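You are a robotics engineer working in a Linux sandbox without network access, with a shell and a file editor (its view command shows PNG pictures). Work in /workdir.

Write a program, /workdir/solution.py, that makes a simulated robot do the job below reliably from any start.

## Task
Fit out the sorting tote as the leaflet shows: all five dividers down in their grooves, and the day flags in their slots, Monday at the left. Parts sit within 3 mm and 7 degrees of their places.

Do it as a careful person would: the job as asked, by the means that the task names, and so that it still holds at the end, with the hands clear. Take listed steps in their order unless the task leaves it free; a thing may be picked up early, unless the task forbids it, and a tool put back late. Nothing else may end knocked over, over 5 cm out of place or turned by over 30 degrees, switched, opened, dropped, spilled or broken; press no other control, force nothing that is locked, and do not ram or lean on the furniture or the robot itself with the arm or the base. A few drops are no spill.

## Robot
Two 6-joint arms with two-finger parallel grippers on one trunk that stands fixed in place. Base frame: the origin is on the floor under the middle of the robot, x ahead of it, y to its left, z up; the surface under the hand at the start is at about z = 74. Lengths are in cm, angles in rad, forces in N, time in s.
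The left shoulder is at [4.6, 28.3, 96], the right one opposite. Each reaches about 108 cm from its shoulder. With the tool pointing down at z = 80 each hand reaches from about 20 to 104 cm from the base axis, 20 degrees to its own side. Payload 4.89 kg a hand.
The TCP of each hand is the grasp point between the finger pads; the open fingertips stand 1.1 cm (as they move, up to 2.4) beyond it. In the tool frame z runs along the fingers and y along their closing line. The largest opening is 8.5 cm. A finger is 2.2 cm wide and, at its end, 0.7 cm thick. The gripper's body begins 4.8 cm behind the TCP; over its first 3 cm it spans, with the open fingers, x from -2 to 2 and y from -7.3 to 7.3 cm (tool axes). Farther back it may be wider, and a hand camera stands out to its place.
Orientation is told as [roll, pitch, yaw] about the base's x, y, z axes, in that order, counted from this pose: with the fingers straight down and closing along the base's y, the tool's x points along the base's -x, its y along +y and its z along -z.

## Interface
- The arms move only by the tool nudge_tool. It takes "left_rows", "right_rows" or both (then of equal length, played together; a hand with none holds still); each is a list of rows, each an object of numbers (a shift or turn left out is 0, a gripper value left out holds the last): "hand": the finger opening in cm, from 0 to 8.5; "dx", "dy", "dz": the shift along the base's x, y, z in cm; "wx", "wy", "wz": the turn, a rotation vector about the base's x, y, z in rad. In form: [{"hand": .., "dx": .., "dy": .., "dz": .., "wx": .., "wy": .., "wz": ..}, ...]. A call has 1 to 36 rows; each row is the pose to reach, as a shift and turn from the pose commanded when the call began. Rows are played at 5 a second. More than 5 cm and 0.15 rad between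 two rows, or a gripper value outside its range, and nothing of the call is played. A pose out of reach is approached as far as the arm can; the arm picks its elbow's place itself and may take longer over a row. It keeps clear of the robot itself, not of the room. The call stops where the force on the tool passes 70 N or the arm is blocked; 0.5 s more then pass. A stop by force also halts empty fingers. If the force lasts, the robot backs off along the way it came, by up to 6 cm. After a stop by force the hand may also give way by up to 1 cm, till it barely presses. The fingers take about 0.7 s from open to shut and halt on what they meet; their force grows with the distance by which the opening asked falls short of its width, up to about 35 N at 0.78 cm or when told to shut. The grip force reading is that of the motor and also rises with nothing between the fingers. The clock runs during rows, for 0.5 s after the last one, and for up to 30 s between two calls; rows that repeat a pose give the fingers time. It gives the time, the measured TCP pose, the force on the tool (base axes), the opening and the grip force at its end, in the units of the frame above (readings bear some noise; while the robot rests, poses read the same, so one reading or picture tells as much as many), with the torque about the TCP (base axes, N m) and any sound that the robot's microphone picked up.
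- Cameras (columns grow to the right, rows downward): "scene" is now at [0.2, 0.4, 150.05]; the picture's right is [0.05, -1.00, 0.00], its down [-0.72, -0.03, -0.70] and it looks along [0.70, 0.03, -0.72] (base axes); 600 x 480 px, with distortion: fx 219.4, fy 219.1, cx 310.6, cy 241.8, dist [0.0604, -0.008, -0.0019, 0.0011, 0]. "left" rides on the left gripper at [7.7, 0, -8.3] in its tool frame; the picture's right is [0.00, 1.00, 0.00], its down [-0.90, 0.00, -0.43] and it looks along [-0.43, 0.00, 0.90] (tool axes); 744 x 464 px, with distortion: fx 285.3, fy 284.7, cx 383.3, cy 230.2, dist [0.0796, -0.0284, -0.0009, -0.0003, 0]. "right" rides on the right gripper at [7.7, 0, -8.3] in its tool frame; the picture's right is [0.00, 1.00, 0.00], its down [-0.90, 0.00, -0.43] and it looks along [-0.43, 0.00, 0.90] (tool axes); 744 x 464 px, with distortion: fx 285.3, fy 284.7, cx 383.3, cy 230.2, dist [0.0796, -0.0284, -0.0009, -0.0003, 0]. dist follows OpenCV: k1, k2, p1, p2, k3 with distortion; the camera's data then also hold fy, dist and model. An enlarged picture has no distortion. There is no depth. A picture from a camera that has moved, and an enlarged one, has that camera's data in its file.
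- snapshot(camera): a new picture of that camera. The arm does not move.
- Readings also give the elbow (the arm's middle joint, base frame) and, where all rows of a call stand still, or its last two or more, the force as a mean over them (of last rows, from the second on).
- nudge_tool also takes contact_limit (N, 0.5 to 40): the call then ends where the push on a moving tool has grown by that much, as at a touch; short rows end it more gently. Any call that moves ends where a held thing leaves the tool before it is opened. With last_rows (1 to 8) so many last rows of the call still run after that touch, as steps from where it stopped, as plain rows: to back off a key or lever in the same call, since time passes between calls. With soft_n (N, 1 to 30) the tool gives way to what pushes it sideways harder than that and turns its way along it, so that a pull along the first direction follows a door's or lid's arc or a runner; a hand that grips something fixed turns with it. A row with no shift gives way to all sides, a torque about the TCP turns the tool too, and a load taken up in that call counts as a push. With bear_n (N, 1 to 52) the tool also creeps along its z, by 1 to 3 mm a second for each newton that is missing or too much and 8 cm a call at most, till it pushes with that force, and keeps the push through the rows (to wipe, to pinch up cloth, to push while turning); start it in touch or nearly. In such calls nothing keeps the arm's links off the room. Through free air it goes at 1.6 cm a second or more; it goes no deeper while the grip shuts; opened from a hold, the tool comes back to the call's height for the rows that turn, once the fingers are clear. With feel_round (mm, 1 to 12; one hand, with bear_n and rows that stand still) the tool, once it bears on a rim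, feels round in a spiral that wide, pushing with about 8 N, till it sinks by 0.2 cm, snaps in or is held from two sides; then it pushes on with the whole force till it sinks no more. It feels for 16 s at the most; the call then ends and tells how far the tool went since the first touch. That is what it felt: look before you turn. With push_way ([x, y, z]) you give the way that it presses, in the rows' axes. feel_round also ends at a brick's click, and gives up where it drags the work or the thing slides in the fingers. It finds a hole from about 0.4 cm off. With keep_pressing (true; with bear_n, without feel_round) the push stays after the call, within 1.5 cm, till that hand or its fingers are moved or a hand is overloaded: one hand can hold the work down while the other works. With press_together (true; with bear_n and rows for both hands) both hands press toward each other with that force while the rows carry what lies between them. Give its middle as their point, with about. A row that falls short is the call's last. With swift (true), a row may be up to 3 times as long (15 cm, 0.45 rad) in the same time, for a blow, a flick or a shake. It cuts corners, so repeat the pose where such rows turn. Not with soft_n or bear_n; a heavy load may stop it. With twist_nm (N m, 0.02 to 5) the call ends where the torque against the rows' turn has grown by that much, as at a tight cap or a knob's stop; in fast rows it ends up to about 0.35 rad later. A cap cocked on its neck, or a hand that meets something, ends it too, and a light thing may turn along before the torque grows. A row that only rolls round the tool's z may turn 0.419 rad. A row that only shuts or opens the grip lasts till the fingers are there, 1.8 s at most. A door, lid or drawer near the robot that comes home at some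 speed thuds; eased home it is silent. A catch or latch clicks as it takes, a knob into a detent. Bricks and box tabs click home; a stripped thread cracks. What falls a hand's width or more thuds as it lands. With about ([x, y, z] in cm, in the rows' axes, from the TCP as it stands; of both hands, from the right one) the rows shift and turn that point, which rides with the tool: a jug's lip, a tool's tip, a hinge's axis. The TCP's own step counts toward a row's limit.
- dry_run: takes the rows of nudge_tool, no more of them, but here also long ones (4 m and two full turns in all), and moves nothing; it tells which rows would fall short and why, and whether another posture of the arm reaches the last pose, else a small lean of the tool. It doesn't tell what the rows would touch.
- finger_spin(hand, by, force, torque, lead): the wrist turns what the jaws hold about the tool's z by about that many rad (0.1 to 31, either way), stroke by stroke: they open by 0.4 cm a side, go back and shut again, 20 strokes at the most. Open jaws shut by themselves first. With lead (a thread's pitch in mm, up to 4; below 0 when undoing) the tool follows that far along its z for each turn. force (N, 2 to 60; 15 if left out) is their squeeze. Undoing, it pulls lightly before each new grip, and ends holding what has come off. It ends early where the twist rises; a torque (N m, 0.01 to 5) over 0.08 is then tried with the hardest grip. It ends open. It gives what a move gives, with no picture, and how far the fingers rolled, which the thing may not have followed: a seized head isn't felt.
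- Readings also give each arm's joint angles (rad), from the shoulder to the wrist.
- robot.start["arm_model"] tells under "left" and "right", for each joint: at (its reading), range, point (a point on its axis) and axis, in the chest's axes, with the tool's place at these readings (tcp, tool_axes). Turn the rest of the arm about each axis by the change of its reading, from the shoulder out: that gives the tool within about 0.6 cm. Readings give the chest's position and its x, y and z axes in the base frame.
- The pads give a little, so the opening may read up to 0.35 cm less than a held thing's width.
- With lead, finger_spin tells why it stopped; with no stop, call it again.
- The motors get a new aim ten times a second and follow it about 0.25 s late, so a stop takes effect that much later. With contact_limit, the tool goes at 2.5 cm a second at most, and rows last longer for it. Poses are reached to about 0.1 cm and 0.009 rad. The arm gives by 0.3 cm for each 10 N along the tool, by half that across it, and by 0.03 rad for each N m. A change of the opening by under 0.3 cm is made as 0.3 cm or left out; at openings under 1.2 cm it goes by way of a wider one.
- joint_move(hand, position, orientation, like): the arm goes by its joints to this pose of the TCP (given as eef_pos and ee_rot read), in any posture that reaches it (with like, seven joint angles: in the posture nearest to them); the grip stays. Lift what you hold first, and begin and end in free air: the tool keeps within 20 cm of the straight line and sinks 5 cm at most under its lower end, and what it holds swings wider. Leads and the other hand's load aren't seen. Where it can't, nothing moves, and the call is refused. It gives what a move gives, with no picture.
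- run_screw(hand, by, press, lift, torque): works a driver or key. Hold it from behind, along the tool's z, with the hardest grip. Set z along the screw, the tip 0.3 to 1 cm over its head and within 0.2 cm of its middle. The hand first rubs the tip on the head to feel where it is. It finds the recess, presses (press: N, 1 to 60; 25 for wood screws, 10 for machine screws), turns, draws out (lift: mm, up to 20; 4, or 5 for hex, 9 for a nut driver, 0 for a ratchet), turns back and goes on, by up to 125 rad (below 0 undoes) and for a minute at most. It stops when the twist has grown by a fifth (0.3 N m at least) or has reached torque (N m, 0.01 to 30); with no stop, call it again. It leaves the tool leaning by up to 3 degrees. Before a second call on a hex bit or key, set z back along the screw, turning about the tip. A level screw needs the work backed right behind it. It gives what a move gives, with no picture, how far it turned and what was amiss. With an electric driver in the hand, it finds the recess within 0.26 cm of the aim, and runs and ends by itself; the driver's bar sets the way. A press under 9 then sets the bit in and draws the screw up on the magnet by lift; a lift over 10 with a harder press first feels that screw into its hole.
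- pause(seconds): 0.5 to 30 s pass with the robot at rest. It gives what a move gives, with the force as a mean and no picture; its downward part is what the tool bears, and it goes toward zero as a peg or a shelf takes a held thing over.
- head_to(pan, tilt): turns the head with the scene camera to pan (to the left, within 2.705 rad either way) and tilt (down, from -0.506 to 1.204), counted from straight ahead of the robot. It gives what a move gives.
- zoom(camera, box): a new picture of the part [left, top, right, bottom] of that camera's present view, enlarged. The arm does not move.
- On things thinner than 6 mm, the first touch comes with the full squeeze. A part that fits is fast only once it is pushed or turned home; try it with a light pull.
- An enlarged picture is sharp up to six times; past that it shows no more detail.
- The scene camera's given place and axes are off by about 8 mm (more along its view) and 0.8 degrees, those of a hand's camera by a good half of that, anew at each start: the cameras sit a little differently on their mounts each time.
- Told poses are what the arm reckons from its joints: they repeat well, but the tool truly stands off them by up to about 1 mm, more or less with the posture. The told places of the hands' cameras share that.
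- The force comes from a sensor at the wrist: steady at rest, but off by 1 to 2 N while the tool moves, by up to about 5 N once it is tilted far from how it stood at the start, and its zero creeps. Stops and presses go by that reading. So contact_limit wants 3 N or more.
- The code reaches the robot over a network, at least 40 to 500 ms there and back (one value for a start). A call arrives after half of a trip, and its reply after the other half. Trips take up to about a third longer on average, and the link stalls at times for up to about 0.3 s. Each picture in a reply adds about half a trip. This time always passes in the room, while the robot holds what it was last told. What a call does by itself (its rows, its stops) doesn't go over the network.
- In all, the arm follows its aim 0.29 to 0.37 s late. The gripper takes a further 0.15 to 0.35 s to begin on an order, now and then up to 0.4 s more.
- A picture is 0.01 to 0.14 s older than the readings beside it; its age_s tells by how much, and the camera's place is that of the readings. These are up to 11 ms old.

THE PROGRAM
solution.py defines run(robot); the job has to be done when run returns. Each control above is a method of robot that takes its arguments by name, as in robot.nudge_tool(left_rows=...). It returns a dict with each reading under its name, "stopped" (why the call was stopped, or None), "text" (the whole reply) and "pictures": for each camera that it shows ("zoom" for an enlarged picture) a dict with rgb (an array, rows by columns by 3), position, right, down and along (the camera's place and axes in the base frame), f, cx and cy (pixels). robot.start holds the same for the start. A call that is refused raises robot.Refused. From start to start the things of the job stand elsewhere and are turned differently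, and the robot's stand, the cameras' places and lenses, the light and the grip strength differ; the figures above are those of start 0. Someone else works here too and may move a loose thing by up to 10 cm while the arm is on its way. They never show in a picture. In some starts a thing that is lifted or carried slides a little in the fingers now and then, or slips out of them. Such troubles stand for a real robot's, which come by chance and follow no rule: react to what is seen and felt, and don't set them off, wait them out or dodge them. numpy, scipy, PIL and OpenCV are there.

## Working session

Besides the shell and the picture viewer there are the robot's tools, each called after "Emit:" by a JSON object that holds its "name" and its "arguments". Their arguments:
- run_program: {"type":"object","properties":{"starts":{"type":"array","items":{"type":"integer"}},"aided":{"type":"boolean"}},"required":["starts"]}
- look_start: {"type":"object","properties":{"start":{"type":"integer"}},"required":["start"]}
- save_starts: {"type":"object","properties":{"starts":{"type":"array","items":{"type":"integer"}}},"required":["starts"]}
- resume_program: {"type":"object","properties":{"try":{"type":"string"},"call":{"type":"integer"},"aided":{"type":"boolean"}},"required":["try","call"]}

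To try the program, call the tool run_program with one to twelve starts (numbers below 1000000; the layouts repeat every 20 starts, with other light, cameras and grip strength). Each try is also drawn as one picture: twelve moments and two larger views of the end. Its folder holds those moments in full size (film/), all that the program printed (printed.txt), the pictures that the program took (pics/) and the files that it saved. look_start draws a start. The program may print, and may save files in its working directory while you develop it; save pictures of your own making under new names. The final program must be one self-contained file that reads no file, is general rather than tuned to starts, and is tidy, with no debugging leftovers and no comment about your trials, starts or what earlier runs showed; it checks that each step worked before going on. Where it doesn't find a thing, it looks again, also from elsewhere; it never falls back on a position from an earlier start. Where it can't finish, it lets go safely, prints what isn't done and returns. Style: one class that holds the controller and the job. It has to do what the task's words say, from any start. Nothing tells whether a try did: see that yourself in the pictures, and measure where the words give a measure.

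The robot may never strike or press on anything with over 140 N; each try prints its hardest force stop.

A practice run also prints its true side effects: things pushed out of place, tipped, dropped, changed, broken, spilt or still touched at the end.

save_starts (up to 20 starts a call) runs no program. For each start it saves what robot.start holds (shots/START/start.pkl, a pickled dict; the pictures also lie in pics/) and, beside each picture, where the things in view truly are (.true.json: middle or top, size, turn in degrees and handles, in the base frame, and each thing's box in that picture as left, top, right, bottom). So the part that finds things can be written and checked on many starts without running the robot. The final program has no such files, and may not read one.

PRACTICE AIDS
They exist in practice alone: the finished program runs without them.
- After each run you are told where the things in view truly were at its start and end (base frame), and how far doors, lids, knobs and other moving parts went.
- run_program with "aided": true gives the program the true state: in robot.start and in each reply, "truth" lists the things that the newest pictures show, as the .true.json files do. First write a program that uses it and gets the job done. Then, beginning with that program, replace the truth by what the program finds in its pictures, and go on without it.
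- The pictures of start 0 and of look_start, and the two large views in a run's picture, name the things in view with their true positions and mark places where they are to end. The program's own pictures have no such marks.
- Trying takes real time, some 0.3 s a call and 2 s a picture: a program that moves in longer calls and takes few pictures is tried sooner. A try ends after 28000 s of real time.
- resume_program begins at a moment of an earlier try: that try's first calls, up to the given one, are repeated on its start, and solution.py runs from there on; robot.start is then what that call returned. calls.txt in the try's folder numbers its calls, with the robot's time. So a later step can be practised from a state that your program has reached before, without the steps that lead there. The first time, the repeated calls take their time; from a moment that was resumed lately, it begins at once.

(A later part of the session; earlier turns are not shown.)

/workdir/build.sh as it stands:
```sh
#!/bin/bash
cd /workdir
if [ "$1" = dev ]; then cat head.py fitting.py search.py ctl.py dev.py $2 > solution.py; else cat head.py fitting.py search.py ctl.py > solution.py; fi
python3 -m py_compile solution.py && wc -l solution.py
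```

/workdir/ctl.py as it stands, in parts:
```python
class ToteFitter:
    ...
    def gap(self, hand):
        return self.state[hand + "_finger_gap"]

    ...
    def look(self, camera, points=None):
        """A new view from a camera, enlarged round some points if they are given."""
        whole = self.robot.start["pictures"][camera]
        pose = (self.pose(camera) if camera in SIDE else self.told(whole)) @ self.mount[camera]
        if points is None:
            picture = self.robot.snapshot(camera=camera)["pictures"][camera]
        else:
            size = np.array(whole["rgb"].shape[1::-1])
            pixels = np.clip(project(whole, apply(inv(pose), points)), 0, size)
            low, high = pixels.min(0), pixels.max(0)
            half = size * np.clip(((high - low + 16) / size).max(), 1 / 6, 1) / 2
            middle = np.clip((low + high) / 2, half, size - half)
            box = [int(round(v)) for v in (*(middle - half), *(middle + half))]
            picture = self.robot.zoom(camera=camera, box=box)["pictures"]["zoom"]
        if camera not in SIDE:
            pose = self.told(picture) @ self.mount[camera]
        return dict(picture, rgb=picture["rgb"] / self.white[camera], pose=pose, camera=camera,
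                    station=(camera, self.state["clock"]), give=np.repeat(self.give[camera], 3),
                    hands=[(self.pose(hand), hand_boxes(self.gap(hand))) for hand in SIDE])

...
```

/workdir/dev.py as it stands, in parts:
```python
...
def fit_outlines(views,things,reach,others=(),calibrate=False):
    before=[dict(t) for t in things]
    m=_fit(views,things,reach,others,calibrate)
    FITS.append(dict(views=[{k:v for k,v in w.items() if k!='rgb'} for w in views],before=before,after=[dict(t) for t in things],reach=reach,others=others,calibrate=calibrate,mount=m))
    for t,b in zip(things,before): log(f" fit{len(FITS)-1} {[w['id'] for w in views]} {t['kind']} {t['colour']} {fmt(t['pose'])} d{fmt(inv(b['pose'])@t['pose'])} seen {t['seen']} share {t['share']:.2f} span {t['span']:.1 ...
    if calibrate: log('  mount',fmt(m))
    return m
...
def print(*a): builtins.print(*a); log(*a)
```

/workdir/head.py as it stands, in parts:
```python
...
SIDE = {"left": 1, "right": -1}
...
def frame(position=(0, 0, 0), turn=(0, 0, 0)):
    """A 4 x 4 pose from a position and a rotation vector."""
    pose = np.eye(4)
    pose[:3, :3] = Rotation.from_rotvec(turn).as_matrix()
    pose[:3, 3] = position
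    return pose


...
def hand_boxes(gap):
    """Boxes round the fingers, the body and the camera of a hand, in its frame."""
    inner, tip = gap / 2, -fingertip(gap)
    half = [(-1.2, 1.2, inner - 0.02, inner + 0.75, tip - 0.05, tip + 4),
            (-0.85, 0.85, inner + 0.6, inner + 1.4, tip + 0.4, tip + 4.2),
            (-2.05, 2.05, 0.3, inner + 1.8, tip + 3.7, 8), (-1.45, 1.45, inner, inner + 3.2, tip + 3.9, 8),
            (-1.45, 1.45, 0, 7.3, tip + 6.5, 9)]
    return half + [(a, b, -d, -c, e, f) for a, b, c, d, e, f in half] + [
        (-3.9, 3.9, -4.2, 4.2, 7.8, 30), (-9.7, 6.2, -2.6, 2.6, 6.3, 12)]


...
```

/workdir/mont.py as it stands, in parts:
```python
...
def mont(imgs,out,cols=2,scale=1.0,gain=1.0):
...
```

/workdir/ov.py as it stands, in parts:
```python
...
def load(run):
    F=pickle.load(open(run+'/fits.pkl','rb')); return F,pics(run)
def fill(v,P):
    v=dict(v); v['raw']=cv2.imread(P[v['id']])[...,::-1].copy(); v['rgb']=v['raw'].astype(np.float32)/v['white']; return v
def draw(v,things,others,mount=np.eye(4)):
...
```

Emit:
{"name": "run_program", "arguments": {"starts": [0,2,3,4,5,9,10,13,14,15,16,17], "aided": true}}

```text
start 0: the program ran to its end; ended at 92 s after 39 calls; force stops 0; side effects: none; picture: runs/009_start0/film.png
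truly, at the start (base frame, cm): sorting tote middle [70.7, -1.7, 76.5], turned -91.0 degrees; long divider middle [73.9, 37.3, 77.8], turned -11.0 degrees; short divider middle [73.1, 33.4, 77.8], turned -11.0 degrees; short divider middle [72.4, 29.5, 77.8], turned -11.0 degrees; short divider middle [71.6, 25.5, 77.8], turned -11.0 degrees; short divider middle [70.8, 21.6, 77.8], turned -11.0 degrees; red day flag middle [70.3, -29.2, 77.0], turned -93.0 degrees; orange day flag middle [62.2, -31.9, 77.0], turned -93.0 degrees; yellow day flag middle [70.0, -35.4, 77.0], turned -93.0 degrees; green day flag middle [61.8, -38.0, 77.0], turned -93.0 degrees; purple day flag middle [62.5, -25.7, 77.0], turned -93.0 degrees; divider stand middle [72.4, 29.5, 75.2], turned -101.0 degrees; return label middle [60.9, -54.5, 81.5], turned -90.0 degrees; flag stand middle [66.2, -32.1, 75.1], turned -93.0 degrees; label feeder middle [64.9, -54.5, 77.7], turned -90.0 degrees; charger box middle [48.3, -54.5, 75.0], turned -94.0 degrees
truly, at the end (base frame, cm): sorting tote middle [70.7, -1.7, 76.5], turned -91.0 degrees; long divider middle [73.9, 37.3, 77.8], turned -11.0 degrees; short divider middle [73.1, 33.4, 77.8], turned -11.0 degrees; short divider middle [72.4, 29.5, 77.8], turned -11.0 degrees; short divider middle [71.6, 25.5, 77.8], turned -11.0 degrees; short divider middle [70.8, 21.6, 77.8], turned -11.0 degrees; red day flag middle [70.3, -29.2, 77.0], turned -93.0 degrees; orange day flag middle [62.2, -31.9, 77.0], turned -93.0 degrees; yellow day flag middle [70.0, -35.4, 77.0], turned -93.0 degrees; green day flag middle [61.8, -38.0, 77.0], turned -93.0 degrees; purple day flag middle [62.5, -25.7, 77.0], turned -93.0 degrees; return label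 middle [60.9, -54.5, 81.5], turned -90.0 degrees; folded orange t-shirt middle [48.4, 57.7, 77.0], turned -89.0 degrees; charger box middle [48.3, -54.5, 75.0], turned -94.0 degrees; folded orange t-shirt middle [48.9, 58.2, 75.0], turned -91.0 degrees; earphone box middle [38.3, -54.5, 74.9], turned -87.0 degrees
The tote was not found.
real 76 cpu 2

start 2: the program ran to its end; ended at 105 s after 39 calls; force stops 0; side effects: none; picture: runs/009_start2/film.png
truly, at the start (base frame, cm): sorting tote middle [62.2, 9.1, 76.5], turned -97.0 degrees; long divider middle [68.9, 49.2, 77.8], turned 1.0 degrees; short divider middle [68.9, 45.2, 77.8], turned 1.0 degrees; short divider middle [69.0, 41.2, 77.8], turned 1.0 degrees; short divider middle [69.1, 37.2, 77.8], turned 1.0 degrees; short divider middle [69.2, 33.2, 77.8], turned 1.0 degrees; red day flag middle [69.7, -19.3, 77.0], turned -94.0 degrees; orange day flag middle [61.5, -21.8, 77.0], turned -94.0 degrees; yellow day flag middle [69.3, -25.5, 77.0], turned -94.0 degrees; green day flag middle [61.1, -28.0, 77.0], turned -94.0 degrees; purple day flag middle [62.0, -15.7, 77.0], turned -94.0 degrees; flag stand middle [65.5, -22.1, 75.1], turned -94.0 degrees; return label middle [50.9, -44.5, 81.5], turned -90.0 degrees; label feeder middle [54.9, -44.5, 77.7], turned -90.0 degrees; divider stand middle [69.0, 41.2, 75.2], turned -89.0 degrees; leaflet middle [81.7, 8.0, 88.2], turned -90.0 degrees
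truly, at the end (base frame, cm): sorting tote middle [62.2, 9.1, 76.5], turned -97.0 degrees; long divider middle [68.9, 49.2, 77.8], turned 1.0 degrees; short divider middle [68.9, 45.2, 77.8], turned 1.0 degrees; short divider middle [69.0, 41.2, 77.8], turned 1.0 degrees; short divider middle [69.1, 37.2, 77.8], turned 1.0 degrees; short divider middle [69.2, 33.2, 77.8], turned 1.0 degrees; red day flag middle [69.7, -19.3, 77.0], turned -94.0 degrees; orange day flag middle [61.5, -21.8, 77.0], turned -94.0 degrees; yellow day flag middle [69.3, -25.5, 77.0], turned -94.0 degrees; green day flag middle [61.1, -28.0, 77.0], turned -94.0 degrees; purple day flag middle [62.0, -15.7, 77.0], turned -94.0 degrees; return label middle [50.9, -44.5, 81.5], turned -90.0 degrees; label feeder middle [54.9, -44.5, 77.7], turned -90.0 degrees; charger box middle [38.3, -44.5, 75.0], turned -94.0 degrees; brown mailer left inner wall middle [37.3, -57.5, 74.1], turned to 0.0 degrees (shut 90.0, open 0.0); brown mailer left wall top middle [37.3, -61.1, 74.1], turned to 0.0 degrees (shut 90.0, open 0.0)
truly, parts that move: brown mailer left inner wall turns from 90 (shut) to 0 (open) degrees: 0 at the start, 0 to 0 on the way, 0 at the end; brown mailer left wall top turns from 90 (shut) to 0 (open) degrees: 0 at the start, 0 to 0 on the way, 0 at the end
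The tote was not found.
real 84 cpu 2

start 3: the program ran to its end; ended at 88 s after 39 calls; force stops 0; side effects: none; picture: runs/009_start3/film.png
truly, at the start (base frame, cm): sorting tote middle [64.8, -1.2, 76.5], turned -89.0 degrees; long divider middle [70.4, 37.4, 77.8], turned -2.0 degrees; short divider middle [70.2, 33.4, 77.8], turned -2.0 degrees; short divider middle [70.1, 29.4, 77.8], turned -2.0 degrees; short divider middle [69.9, 25.4, 77.8], turned -2.0 degrees; short divider middle [69.8, 21.4, 77.8], turned -2.0 degrees; red day flag middle [65.3, -25.5, 77.0], turned -59.0 degrees; orange day flag middle [60.0, -32.3, 77.0], turned -59.0 degrees; yellow day flag middle [68.5, -30.8, 77.0], turned -59.0 degrees; green day flag middle [63.2, -37.6, 77.0], turned -59.0 degrees; purple day flag middle [56.8, -27.0, 77.0], turned -59.0 degrees; flag stand middle [63.5, -30.2, 75.1], turned -59.0 degrees; return label middle [55.9, -54.5, 81.5], turned -90.0 degrees; label feeder middle [59.9, -54.5, 77.7], turned -90.0 degrees; leaflet middle [85.7, -9.9, 88.2], turned -89.0 degrees; charger box middle [43.3, -54.5, 75.0], turned -94.0 degrees
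truly, at the end (base frame, cm): sorting tote middle [64.8, -1.2, 76.5], turned -89.0 degrees; long divider middle [70.4, 37.4, 77.8], turned -2.0 degrees; short divider middle [70.2, 33.4, 77.8], turned -2.0 degrees; short divider middle [70.1, 29.4, 77.8], turned -2.0 degrees; short divider middle [69.9, 25.4, 77.8], turned -2.0 degrees; short divider middle [69.8, 21.4, 77.8], turned -2.0 degrees; red day flag middle [65.3, -25.5, 77.0], turned -59.0 degrees; orange day flag middle [60.0, -32.3, 77.0], turned -59.0 degrees; yellow day flag middle [68.5, -30.8, 77.0], turned -59.0 degrees; green day flag middle [63.2, -37.6, 77.0], turned -59.0 degrees; purple day flag middle [56.8, -27.0, 77.0], turned -59.0 degrees; return label middle [55.9, -54.5, 81.5], turned -90.0 degrees; folded orange t-shirt middle [43.4, 57.7, 77.0], turned -89.0 degrees; label feeder middle [59.9, -54.5, 77.7], turned -90.0 degrees; charger box middle [43.3, -54.5, 75.0], turned -94.0 degrees; folded orange t-shirt middle [43.9, 58.2, 75.0], turned -91.0 degrees
The tote was not found.
real 75 cpu 2

start 4: the program ran to its end; ended at 103 s after 39 calls; force stops 0; side effects: none; picture: runs/009_start4/film.png
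truly, at the start (base frame, cm): sorting tote middle [58.7, 3.0, 76.5], turned -84.0 degrees; long divider middle [64.3, 43.0, 77.8], turned -8.0 degrees; short divider middle [63.8, 39.0, 77.8], turned -8.0 degrees; short divider middle [63.2, 35.1, 77.8], turned -8.0 degrees; short divider middle [62.7, 31.1, 77.8], turned -8.0 degrees; short divider middle [62.2, 27.1, 77.8], turned -8.0 degrees; red day flag middle [67.8, -24.4, 77.0], turned -88.0 degrees; orange day flag middle [59.9, -27.8, 77.0], turned -88.0 degrees; yellow day flag middle [68.0, -30.6, 77.0], turned -88.0 degrees; green day flag middle [60.2, -34.0, 77.0], turned -88.0 degrees; purple day flag middle [59.7, -21.6, 77.0], turned -88.0 degrees; flag stand middle [63.9, -27.6, 75.1], turned -88.0 degrees; divider stand middle [63.2, 35.1, 75.2], turned -98.0 degrees; leaflet middle [79.0, 0.6, 88.2], turned -91.0 degrees; return label middle [50.9, -49.5, 81.5], turned -90.0 degrees; label feeder middle [54.9, -49.5, 77.7], turned -90.0 degrees
truly, at the end (base frame, cm): sorting tote middle [58.7, 3.0, 76.5], turned -84.0 degrees; long divider middle [64.3, 43.0, 77.8], turned -8.0 degrees; short divider middle [63.8, 39.0, 77.8], turned -8.0 degrees; short divider middle [63.2, 35.1, 77.8], turned -8.0 degrees; short divider middle [62.7, 31.1, 77.8], turned -8.0 degrees; short divider middle [62.2, 27.1, 77.8], turned -8.0 degrees; red day flag middle [67.8, -24.4, 77.0], turned -88.0 degrees; orange day flag middle [59.9, -27.8, 77.0], turned -88.0 degrees; yellow day flag middle [68.0, -30.6, 77.0], turned -88.0 degrees; green day flag middle [60.2, -34.0, 77.0], turned -88.0 degrees; purple day flag middle [59.7, -21.6, 77.0], turned -88.0 degrees; return label middle [50.9, -49.5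, 81.5], turned -90.0 degrees; label feeder middle [54.9, -49.5, 77.7], turned -90.0 degrees; charger box middle [38.3, -49.5, 75.0], turned -94.0 degrees; folded orange t-shirt middle [38.4, 62.7, 77.0], turned -89.0 degrees; divider stand middle [63.2, 35.1, 75.2], turned -98.0 degrees
The tote was not found.
real 85 cpu 2

start 5: the program ran to its end; ended at 102 s after 39 calls; force stops 0; side effects: none; picture: runs/009_start5/film.png
truly, at the start (base frame, cm): sorting tote middle [56.3, 5.7, 76.5], turned -87.0 degrees; long divider middle [66.1, 44.6, 77.8], turned -5.0 degrees; short divider middle [65.7, 40.6, 77.8], turned -5.0 degrees; short divider middle [65.4, 36.6, 77.8], turned -5.0 degrees; short divider middle [65.0, 32.7, 77.8], turned -5.0 degrees; short divider middle [64.6, 28.7, 77.8], turned -5.0 degrees; red day flag middle [61.3, -21.0, 77.0], turned -59.0 degrees; orange day flag middle [56.0, -27.8, 77.0], turned -59.0 degrees; yellow day flag middle [64.5, -26.4, 77.0], turned -59.0 degrees; green day flag middle [59.2, -33.1, 77.0], turned -59.0 degrees; purple day flag middle [52.8, -22.5, 77.0], turned -59.0 degrees; divider stand middle [65.4, 36.6, 75.2], turned -95.0 degrees; flag stand middle [59.4, -25.8, 75.1], turned -59.0 degrees; leaflet middle [79.9, -4.2, 88.2], turned -85.0 degrees; label feeder middle [54.9, -49.5, 77.7], turned -90.0 degrees; return label middle [50.9, -49.5, 81.5], turned -90.0 degrees
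truly, at the end (base frame, cm): sorting tote middle [56.3, 5.7, 76.5], turned -87.0 degrees; long divider middle [66.1, 44.6, 77.8], turned -5.0 degrees; short divider middle [65.7, 40.6, 77.8], turned -5.0 degrees; short divider middle [65.4, 36.6, 77.8], turned -5.0 degrees; short divider middle [65.0, 32.7, 77.8], turned -5.0 degrees; short divider middle [64.6, 28.7, 77.8], turned -5.0 degrees; red day flag middle [61.3, -21.0, 77.0], turned -59.0 degrees; orange day flag middle [56.0, -27.8, 77.0], turned -59.0 degrees; yellow day flag middle [64.5, -26.4, 77.0], turned -59.0 degrees; green day flag middle [59.2, -33.1, 77.0], turned -59.0 degrees; purple day flag middle [52.8, -22.5, 77.0], turned -59.0 degrees; return label middle [50.9, -49.5, 81.5], turned -90.0 degrees; label feeder middle [54.9, -49.5, 77.7], turned -90.0 degrees; charger box middle [38.3, -49.5, 75.0], turned -94.0 degrees; folded orange t-shirt middle [38.3, 62.7, 77.0], turned -89.0 degrees; folded orange t-shirt middle [38.9, 63.3, 75.0], turned -91.0 degrees
The tote was not found.
real 84 cpu 2

start 9: the program ran to its end; ended at 92 s after 39 calls; force stops 0; side effects: none; picture: runs/009_start9/film.png
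truly, at the start (base frame, cm): sorting tote middle [59.5, 5.1, 76.5], turned -81.0 degrees; long divider middle [67.8, 44.6, 77.8], turned -4.0 degrees; short divider middle [67.6, 40.6, 77.8], turned -4.0 degrees; short divider middle [67.3, 36.6, 77.8], turned -4.0 degrees; short divider middle [67.0, 32.6, 77.8], turned -4.0 degrees; short divider middle [66.8, 28.6, 77.8], turned -4.0 degrees; red day flag middle [61.2, -23.1, 77.0], turned -110.0 degrees; orange day flag middle [52.6, -23.3, 77.0], turned -110.0 degrees; yellow day flag middle [59.1, -29.0, 77.0], turned -110.0 degrees; green day flag middle [50.5, -29.2, 77.0], turned -110.0 degrees; purple day flag middle [54.7, -17.5, 77.0], turned -110.0 degrees; flag stand middle [56.3, -24.7, 75.1], turned -110.0 degrees; divider stand middle [67.3, 36.6, 75.2], turned -94.0 degrees; return label middle [50.9, -49.5, 81.5], turned -90.0 degrees; leaflet middle [81.7, 3.0, 88.2], turned -90.0 degrees; label feeder middle [54.9, -49.5, 77.7], turned -90.0 degrees
truly, at the end (base frame, cm): sorting tote middle [59.5, 5.1, 76.5], turned -81.0 degrees; long divider middle [67.8, 44.6, 77.8], turned -4.0 degrees; short divider middle [67.6, 40.6, 77.8], turned -4.0 degrees; short divider middle [67.3, 36.6, 77.8], turned -4.0 degrees; short divider middle [67.0, 32.6, 77.8], turned -4.0 degrees; short divider middle [66.8, 28.6, 77.8], turned -4.0 degrees; red day flag middle [61.2, -23.1, 77.0], turned -110.0 degrees; orange day flag middle [52.6, -23.3, 77.0], turned -110.0 degrees; yellow day flag middle [59.1, -29.0, 77.0], turned -110.0 degrees; green day flag middle [50.5, -29.2, 77.0], turned -110.0 degrees; purple day flag middle [54.7, -17.5, 77.0], turned -110.0 degrees; return label middle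 [50.9, -49.5, 81.5], turned -90.0 degrees; label feeder middle [54.9, -49.5, 77.7], turned -90.0 degrees; charger box middle [38.3, -49.5, 75.0], turned -94.0 degrees; folded orange t-shirt middle [38.4, 62.7, 77.0], turned -89.0 degrees; folded orange t-shirt middle [38.9, 63.2, 75.0], turned -91.0 degrees
The tote was not found.
real 80 cpu 2

start 10: the program ran to its end; ended at 103 s after 39 calls; force stops 0; side effects: none; picture: runs/009_start10/film.png
truly, at the start (base frame, cm): sorting tote middle [66.7, -6.8, 76.5], turned -90.0 degrees; long divider middle [70.1, 33.4, 77.8], turned 1.0 degrees; short divider middle [70.2, 29.4, 77.8], turned 1.0 degrees; short divider middle [70.2, 25.4, 77.8], turned 1.0 degrees; short divider middle [70.3, 21.4, 77.8], turned 1.0 degrees; short divider middle [70.3, 17.4, 77.8], turned 1.0 degrees; red day flag middle [72.2, -31.1, 77.0], turned -82.0 degrees; orange day flag middle [64.8, -35.3, 77.0], turned -82.0 degrees; yellow day flag middle [73.1, -37.2, 77.0], turned -82.0 degrees; green day flag middle [65.6, -41.4, 77.0], turned -82.0 degrees; purple day flag middle [63.9, -29.1, 77.0], turned -82.0 degrees; divider stand middle [70.2, 25.4, 75.2], turned -89.0 degrees; flag stand middle [68.7, -34.7, 75.1], turned -82.0 degrees; leaflet middle [86.6, -5.7, 88.2], turned -91.0 degrees; return label middle [55.9, -59.5, 81.5], turned -90.0 degrees; label feeder middle [59.9, -59.5, 77.7], turned -90.0 degrees
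truly, at the end (base frame, cm): sorting tote middle [66.7, -6.8, 76.5], turned -90.0 degrees; long divider middle [70.1, 33.4, 77.8], turned 1.0 degrees; short divider middle [70.2, 29.4, 77.8], turned 1.0 degrees; short divider middle [70.2, 25.4, 77.8], turned 1.0 degrees; short divider middle [70.3, 21.4, 77.8], turned 1.0 degrees; short divider middle [70.3, 17.4, 77.8], turned 1.0 degrees; red day flag middle [72.2, -31.1, 77.0], turned -82.0 degrees; orange day flag middle [64.8, -35.3, 77.0], turned -82.0 degrees; yellow day flag middle [73.1, -37.2, 77.0], turned -82.0 degrees; green day flag middle [65.6, -41.4, 77.0], turned -82.0 degrees; purple day flag middle [63.9, -29.1, 77.0], turned -82.0 degrees; return label middle [55.9, -59.5, 81.5], turned -90.0 degrees; folded orange t-shirt middle [43.3, 52.7, 77.0], turned -89.0 degrees; folded orange t-shirt middle [43.9, 53.3, 75.0], turned -91.0 degrees; label feeder middle [59.9, -59.5, 77.7], turned -90.0 degrees; charger box middle [43.3, -59.5, 75.0], turned -94.0 degrees
The tote was not found.
real 82 cpu 2

start 13: the program ran to its end; ended at 87 s after 39 calls; force stops 0; side effects: none; picture: runs/009_start13/film.png
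truly, at the start (base frame, cm): sorting tote middle [62.1, -2.0, 76.5], turned -90.0 degrees; long divider middle [70.9, 35.5, 77.8], turned -16.0 degrees; short divider middle [69.8, 31.7, 77.8], turned -16.0 degrees; short divider middle [68.7, 27.8, 77.8], turned -16.0 degrees; short divider middle [67.6, 24.0, 77.8], turned -16.0 degrees; short divider middle [66.5, 20.1, 77.8], turned -16.0 degrees; red day flag middle [68.7, -29.4, 77.0], turned -114.0 degrees; orange day flag middle [60.1, -29.0, 77.0], turned -114.0 degrees; yellow day flag middle [66.2, -35.1, 77.0], turned -114.0 degrees; green day flag middle [57.6, -34.7, 77.0], turned -114.0 degrees; purple day flag middle [62.6, -23.4, 77.0], turned -114.0 degrees; divider stand middle [68.7, 27.8, 75.2], turned -106.0 degrees; return label middle [55.9, -54.5, 81.5], turned -90.0 degrees; label feeder middle [59.9, -54.5, 77.7], turned -90.0 degrees; leaflet middle [83.3, -5.8, 88.2], turned -88.0 degrees; flag stand middle [63.8, -30.6, 75.1], turned -114.0 degrees
truly, at the end (base frame, cm): sorting tote middle [62.1, -2.0, 76.5], turned -90.0 degrees; long divider middle [70.9, 35.5, 77.8], turned -16.0 degrees; short divider middle [69.8, 31.7, 77.8], turned -16.0 degrees; short divider middle [68.7, 27.8, 77.8], turned -16.0 degrees; short divider middle [67.6, 24.0, 77.8], turned -16.0 degrees; short divider middle [66.5, 20.1, 77.8], turned -16.0 degrees; red day flag middle [68.7, -29.4, 77.0], turned -114.0 degrees; orange day flag middle [60.1, -29.0, 77.0], turned -114.0 degrees; yellow day flag middle [66.2, -35.1, 77.0], turned -114.0 degrees; green day flag middle [57.6, -34.7, 77.0], turned -114.0 degrees; purple day flag middle [62.6, -23.4, 77.0], turned -114.0 degrees; return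 label middle [55.9, -54.5, 81.5], turned -90.0 degrees; folded orange t-shirt middle [43.4, 57.7, 77.0], turned -89.0 degrees; charger box middle [43.3, -54.5, 75.0], turned -94.0 degrees; label feeder middle [59.9, -54.5, 77.7], turned -90.0 degrees; folded orange t-shirt middle [43.9, 58.2, 75.0], turned -91.0 degrees
The tote was not found.
real 73 cpu 2

start 14: the program ran to its end; ended at 99 s after 39 calls; force stops 0; side effects: none; picture: runs/009_start14/film.png
truly, at the start (base frame, cm): sorting tote middle [62.2, -12.1, 76.5], turned -92.0 degrees; long divider middle [64.0, 24.2, 77.8], turned 2.0 degrees; short divider middle [64.1, 20.2, 77.8], turned 2.0 degrees; short divider middle [64.2, 16.2, 77.8], turned 2.0 degrees; short divider middle [64.3, 12.2, 77.8], turned 2.0 degrees; short divider middle [64.4, 8.2, 77.8], turned 2.0 degrees; red day flag middle [62.1, -35.8, 77.0], turned -71.0 degrees; orange day flag middle [55.5, -41.4, 77.0], turned -71.0 degrees; yellow day flag middle [64.1, -41.7, 77.0], turned -71.0 degrees; green day flag middle [57.6, -47.3, 77.0], turned -71.0 degrees; purple day flag middle [53.5, -35.5, 77.0], turned -71.0 degrees; divider stand middle [64.2, 16.2, 75.2], turned -88.0 degrees; leaflet middle [81.7, -12.0, 88.2], turned -90.0 degrees; flag stand middle [59.3, -40.1, 75.1], turned -71.0 degrees; return label middle [50.9, -64.5, 81.5], turned -90.0 degrees; label feeder middle [54.9, -64.5, 77.7], turned -90.0 degrees
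truly, at the end (base frame, cm): sorting tote middle [62.2, -12.1, 76.5], turned -92.0 degrees; long divider middle [64.0, 24.2, 77.8], turned 2.0 degrees; short divider middle [64.1, 20.2, 77.8], turned 2.0 degrees; short divider middle [64.2, 16.2, 77.8], turned 2.0 degrees; short divider middle [64.3, 12.2, 77.8], turned 2.0 degrees; short divider middle [64.4, 8.2, 77.8], turned 2.0 degrees; red day flag middle [62.1, -35.8, 77.0], turned -71.0 degrees; orange day flag middle [55.5, -41.4, 77.0], turned -71.0 degrees; yellow day flag middle [64.1, -41.7, 77.0], turned -71.0 degrees; green day flag middle [57.6, -47.3, 77.0], turned -71.0 degrees; purple day flag middle [53.5, -35.5, 77.0], turned -71.0 degrees; folded orange t-shirt middle [38.4, 47.7, 77.0], turned -89.0 degrees; return label middle [50.9, -64.5, 81.5], turned -90.0 degrees; folded orange t-shirt middle [38.9, 48.2, 75.0], turned -91.0 degrees; flag stand middle [59.3, -40.1, 75.1], turned -71.0 degrees; label feeder middle [54.9, -64.5, 77.7], turned -90.0 degrees
The tote was not found.
real 83 cpu 2

start 15: the program ran to its end; ended at 96 s after 39 calls; force stops 0; side effects: none; picture: runs/009_start15/film.png
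truly, at the start (base frame, cm): sorting tote middle [66.7, -12.3, 76.5], turned -92.0 degrees; long divider middle [68.9, 27.5, 77.8], turned 5.0 degrees; short divider middle [69.2, 23.5, 77.8], turned 5.0 degrees; short divider middle [69.6, 19.5, 77.8], turned 5.0 degrees; short divider middle [70.0, 15.5, 77.8], turned 5.0 degrees; short divider middle [70.3, 11.6, 77.8], turned 5.0 degrees; red day flag middle [63.1, -37.5, 77.0], turned -80.0 degrees; orange day flag middle [55.7, -41.9, 77.0], turned -80.0 degrees; yellow day flag middle [64.1, -43.6, 77.0], turned -80.0 degrees; green day flag middle [56.7, -48.0, 77.0], turned -80.0 degrees; purple day flag middle [54.7, -35.8, 77.0], turned -80.0 degrees; flag stand middle [59.7, -41.2, 75.1], turned -80.0 degrees; divider stand middle [69.6, 19.5, 75.2], turned -85.0 degrees; return label middle [55.9, -64.5, 81.5], turned -90.0 degrees; label feeder middle [59.9, -64.5, 77.7], turned -90.0 degrees; leaflet middle [86.7, -12.0, 88.2], turned -90.0 degrees
truly, at the end (base frame, cm): sorting tote middle [66.7, -12.3, 76.5], turned -92.0 degrees; long divider middle [68.9, 27.5, 77.8], turned 5.0 degrees; short divider middle [69.2, 23.5, 77.8], turned 5.0 degrees; short divider middle [69.6, 19.5, 77.8], turned 5.0 degrees; short divider middle [70.0, 15.5, 77.8], turned 5.0 degrees; short divider middle [70.3, 11.6, 77.8], turned 5.0 degrees; red day flag middle [63.1, -37.5, 77.0], turned -80.0 degrees; orange day flag middle [55.7, -41.9, 77.0], turned -80.0 degrees; yellow day flag middle [64.1, -43.6, 77.0], turned -80.0 degrees; green day flag middle [56.7, -48.0, 77.0], turned -80.0 degrees; purple day flag middle [54.7, -35.8, 77.0], turned -80.0 degrees; folded orange t-shirt middle [43.3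, 47.7, 77.0], turned -89.0 degrees; folded orange t-shirt middle [43.9, 48.3, 75.0], turned -91.0 degrees; return label middle [55.9, -64.5, 81.5], turned -90.0 degrees; flag stand middle [59.7, -41.2, 75.1], turned -80.0 degrees; label feeder middle [59.9, -64.5, 77.7], turned -90.0 degrees
The tote was not found.
real 79 cpu 2

start 16: the program ran to its end; ended at 102 s after 39 calls; force stops 0; side effects: none; picture: runs/009_start16/film.png
truly, at the start (base frame, cm): sorting tote middle [63.7, 1.7, 76.5], turned -100.0 degrees; long divider middle [72.2, 38.8, 77.8], turned 9.0 degrees; short divider middle [72.9, 34.9, 77.8], turned 9.0 degrees; short divider middle [73.5, 30.9, 77.8], turned 9.0 degrees; short divider middle [74.1, 27.0, 77.8], turned 9.0 degrees; short divider middle [74.7, 23.0, 77.8], turned 9.0 degrees; red day flag middle [71.5, -24.0, 77.0], turned -70.0 degrees; orange day flag middle [65.0, -29.6, 77.0], turned -70.0 degrees; yellow day flag middle [73.6, -29.8, 77.0], turned -70.0 degrees; green day flag middle [67.1, -35.4, 77.0], turned -70.0 degrees; purple day flag middle [62.9, -23.7, 77.0], turned -70.0 degrees; flag stand middle [68.8, -28.2, 75.1], turned -70.0 degrees; divider stand middle [73.5, 30.9, 75.2], turned -81.0 degrees; return label middle [55.9, -54.5, 81.5], turned -90.0 degrees; label feeder middle [59.9, -54.5, 77.7], turned -90.0 degrees; leaflet middle [86.1, -5.2, 88.2], turned -90.0 degrees
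truly, at the end (base frame, cm): sorting tote middle [63.7, 1.7, 76.5], turned -100.0 degrees; long divider middle [72.2, 38.8, 77.8], turned 9.0 degrees; short divider middle [72.9, 34.9, 77.8], turned 9.0 degrees; short divider middle [73.5, 30.9, 77.8], turned 9.0 degrees; short divider middle [74.1, 27.0, 77.8], turned 9.0 degrees; short divider middle [74.7, 23.0, 77.8], turned 9.0 degrees; red day flag middle [71.5, -24.0, 77.0], turned -70.0 degrees; orange day flag middle [65.0, -29.6, 77.0], turned -70.0 degrees; yellow day flag middle [73.6, -29.8, 77.0], turned -70.0 degrees; green day flag middle [67.1, -35.4, 77.0], turned -70.0 degrees; purple day flag middle [62.9, -23.7, 77.0], turned -70.0 degrees; return label middle [55.9, -54.5, 81.5], turned -90.0 degrees; folded orange t-shirt middle [43.4, 57.7, 77.0], turned -89.0 degrees; label feeder middle [59.9, -54.5, 77.7], turned -90.0 degrees; charger box middle [43.3, -54.5, 75.0], turned -94.0 degrees; folded orange t-shirt middle [43.9, 58.2, 75.0], turned -91.0 degrees
The tote was not found.
real 81 cpu 2

start 17: the program ran to its end; ended at 92 s after 39 calls; force stops 0; side effects: none; picture: runs/009_start17/film.png
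truly, at the start (base frame, cm): sorting tote middle [60.6, -6.0, 76.5], turned -97.0 degrees; long divider middle [67.8, 34.1, 77.8], turned 4.0 degrees; short divider middle [68.1, 30.1, 77.8], turned 4.0 degrees; short divider middle [68.3, 26.1, 77.8], turned 4.0 degrees; short divider middle [68.6, 22.1, 77.8], turned 4.0 degrees; short divider middle [68.8, 18.1, 77.8], turned 4.0 degrees; red day flag middle [66.8, -33.3, 77.0], turned -96.0 degrees; orange day flag middle [58.5, -35.5, 77.0], turned -96.0 degrees; yellow day flag middle [66.1, -39.4, 77.0], turned -96.0 degrees; green day flag middle [57.8, -41.7, 77.0], turned -96.0 degrees; purple day flag middle [59.1, -29.3, 77.0], turned -96.0 degrees; flag stand middle [62.4, -35.9, 75.1], turned -96.0 degrees; divider stand middle [68.3, 26.1, 75.2], turned -86.0 degrees; return label middle [50.9, -59.5, 81.5], turned -90.0 degrees; label feeder middle [54.9, -59.5, 77.7], turned -90.0 degrees; leaflet middle [80.3, -11.3, 88.2], turned -91.0 degrees
truly, at the end (base frame, cm): sorting tote middle [60.6, -6.0, 76.5], turned -97.0 degrees; long divider middle [67.8, 34.1, 77.8], turned 4.0 degrees; short divider middle [68.1, 30.1, 77.8], turned 4.0 degrees; short divider middle [68.3, 26.1, 77.8], turned 4.0 degrees; short divider middle [68.6, 22.1, 77.8], turned 4.0 degrees; short divider middle [68.8, 18.1, 77.8], turned 4.0 degrees; red day flag middle [66.8, -33.3, 77.0], turned -96.0 degrees; orange day flag middle [58.5, -35.5, 77.0], turned -96.0 degrees; yellow day flag middle [66.1, -39.4, 77.0], turned -96.0 degrees; green day flag middle [57.8, -41.7, 77.0], turned -96.0 degrees; purple day flag middle [59.1, -29.3, 77.0], turned -96.0 degrees; return label middle [50.9, -59.5, 81.5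], turned -90.0 degrees; folded orange t-shirt middle [38.3, 52.7, 77.0], turned -89.0 degrees; label feeder middle [54.9, -59.5, 77.7], turned -90.0 degrees; folded orange t-shirt middle [38.9, 53.3, 75.0], turned -91.0 degrees; charger box middle [38.3, -59.5, 75.0], turned -94.0 degrees
The tote was not found.
real 77 cpu 2
```

```bash
cd /workdir && grep fit runs/009_start0/log.txt | head -3 | cut -c1-160 && python3 - <<'EOF'
s=open('head.py').read()
s=s.replace('''(-3.9, 3.9, -4.2, 4.2, 7.8, 30), (-9.7, 6.2, -2.6, 2.6, 6.3, 12)]''','''(-3.9, 3.9, -4.2, 4.2, 7.8, 30), (3.5, 6.2, -2.6, 2.6, 7.8, 12), (-9.7, -3.5, -1.5, 1.5, 6.3, 12)]''')
s=s.replace('"""Boxes round the fingers, the body and the camera of a hand, in its frame."""','"""Boxes round the fingers, the body and, last, the camera of a hand, in its frame."""')
open('head.py','w').write(s)
s=open('ctl.py').read()
s=s.replace('hand_boxes(self.gap(hand))) for hand in SIDE])','hand_boxes(self.gap(hand))[:-1]) for hand in SIDE])')
open('ctl.py','w').write(s)
EOF
cat > refit.py <<'EOF'
# replay the fits of an old run with the present code
from ov import *
np.set_printoptions(precision=2,suppress=True,linewidth=200)
run=sys.argv[1]; F,P=load(run); ims=[]
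for k in map(int,sys.argv[2:]):
    f=F[k]; V=[fill(v,P) for v in f['views']]
    for v in V: v['hands']=[(p,hand_boxes(2*(b[0][2]+.02))[:-1]) for p,b in v['hands']]
    T=[dict(t) for t in f['before']]
    for t in T:
        if t['kind']=='flag' and len(V)==3: t['give']=np.array((0.08, 0.05, 0.5, 0.005, 0.02, 0.005))
    m=fit_outlines(V,T,f['reach'],f['others'],f['calibrate'])
    for t,a,b in zip(T,f['after'],f['before']): print(k,t['kind'],t['colour'],'new',(inv(b['pose'])@t['pose'])[:3,3],t['seen'],round(t['share'],2),'old',(inv(b['pose'])@a['pose'])[:3,3],a['seen'],round(a['share'],2))
    ims+=[(draw(v,T,f['others'],m),f"fit{k}") for v in V]
mont(ims[-6:],'v/m.jpg',3,.8,1.3)
EOF
python3 refit.py runs/007_start5 1 9 76 77; ./build.sh dev
```

```text
 fit0 [0] tote blue [70.06 -2.89 74.00 | 0.000 0.000 -0.024] d[0.25 -0.30 0.00 | 0.000 0.000 -0.053] seen 187 share 0.97 span 1.0 sp [1.062 1.495 0.03  0.    0.
 fit1 [1, 2, 3, 4, 5] tote blue [71.00 -1.80 74.00 | 0.000 0.000 0.029] d[0.00 -0.00 0.00 | 0.000 0.000 0.000] seen 0 share 0.00 span 0.0 sp [3.   3.   0.03 0. 
 fit2 [1, 2, 3, 4, 5] tote blue [79.00 6.20 74.00 | 0.000 0.000 -1.371] d[0.00 0.00 0.00 | 0.000 0.000 0.000] seen 0 share 0.00 span 0.0 sp [3.   3.   0.03 0.  
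1 tote blue new [ 0.17 -0.09  0.  ] 699 0.99 old [ 0.17 -0.09  0.  ] 646 1.0
9 tote blue new [ 0.02 -0.    0.01] 164 0.98 old [0.02 0.01 0.01] 157 0.98
9 long grey new [ 0.11  0.04 -0.05] 283 0.93 old [ 0.11  0.04 -0.04] 237 0.93
76 tote blue new [-0.02  0.04 -0.  ] 113 0.9 old [-0.01  0.01  0.  ] 100 0.89
76 flag green new [-0.17 -0.03  0.56] 98 0.89 old [-0.08 -0.    0.07] 106 0.88
693 solution.pyTraceback (most recent call last):
  File "/workdir/refit.py", line 6, in <module>
    f=F[k]; V=[fill(v,P) for v in f['views']]
      ~^^^
IndexError: list index out of range
```

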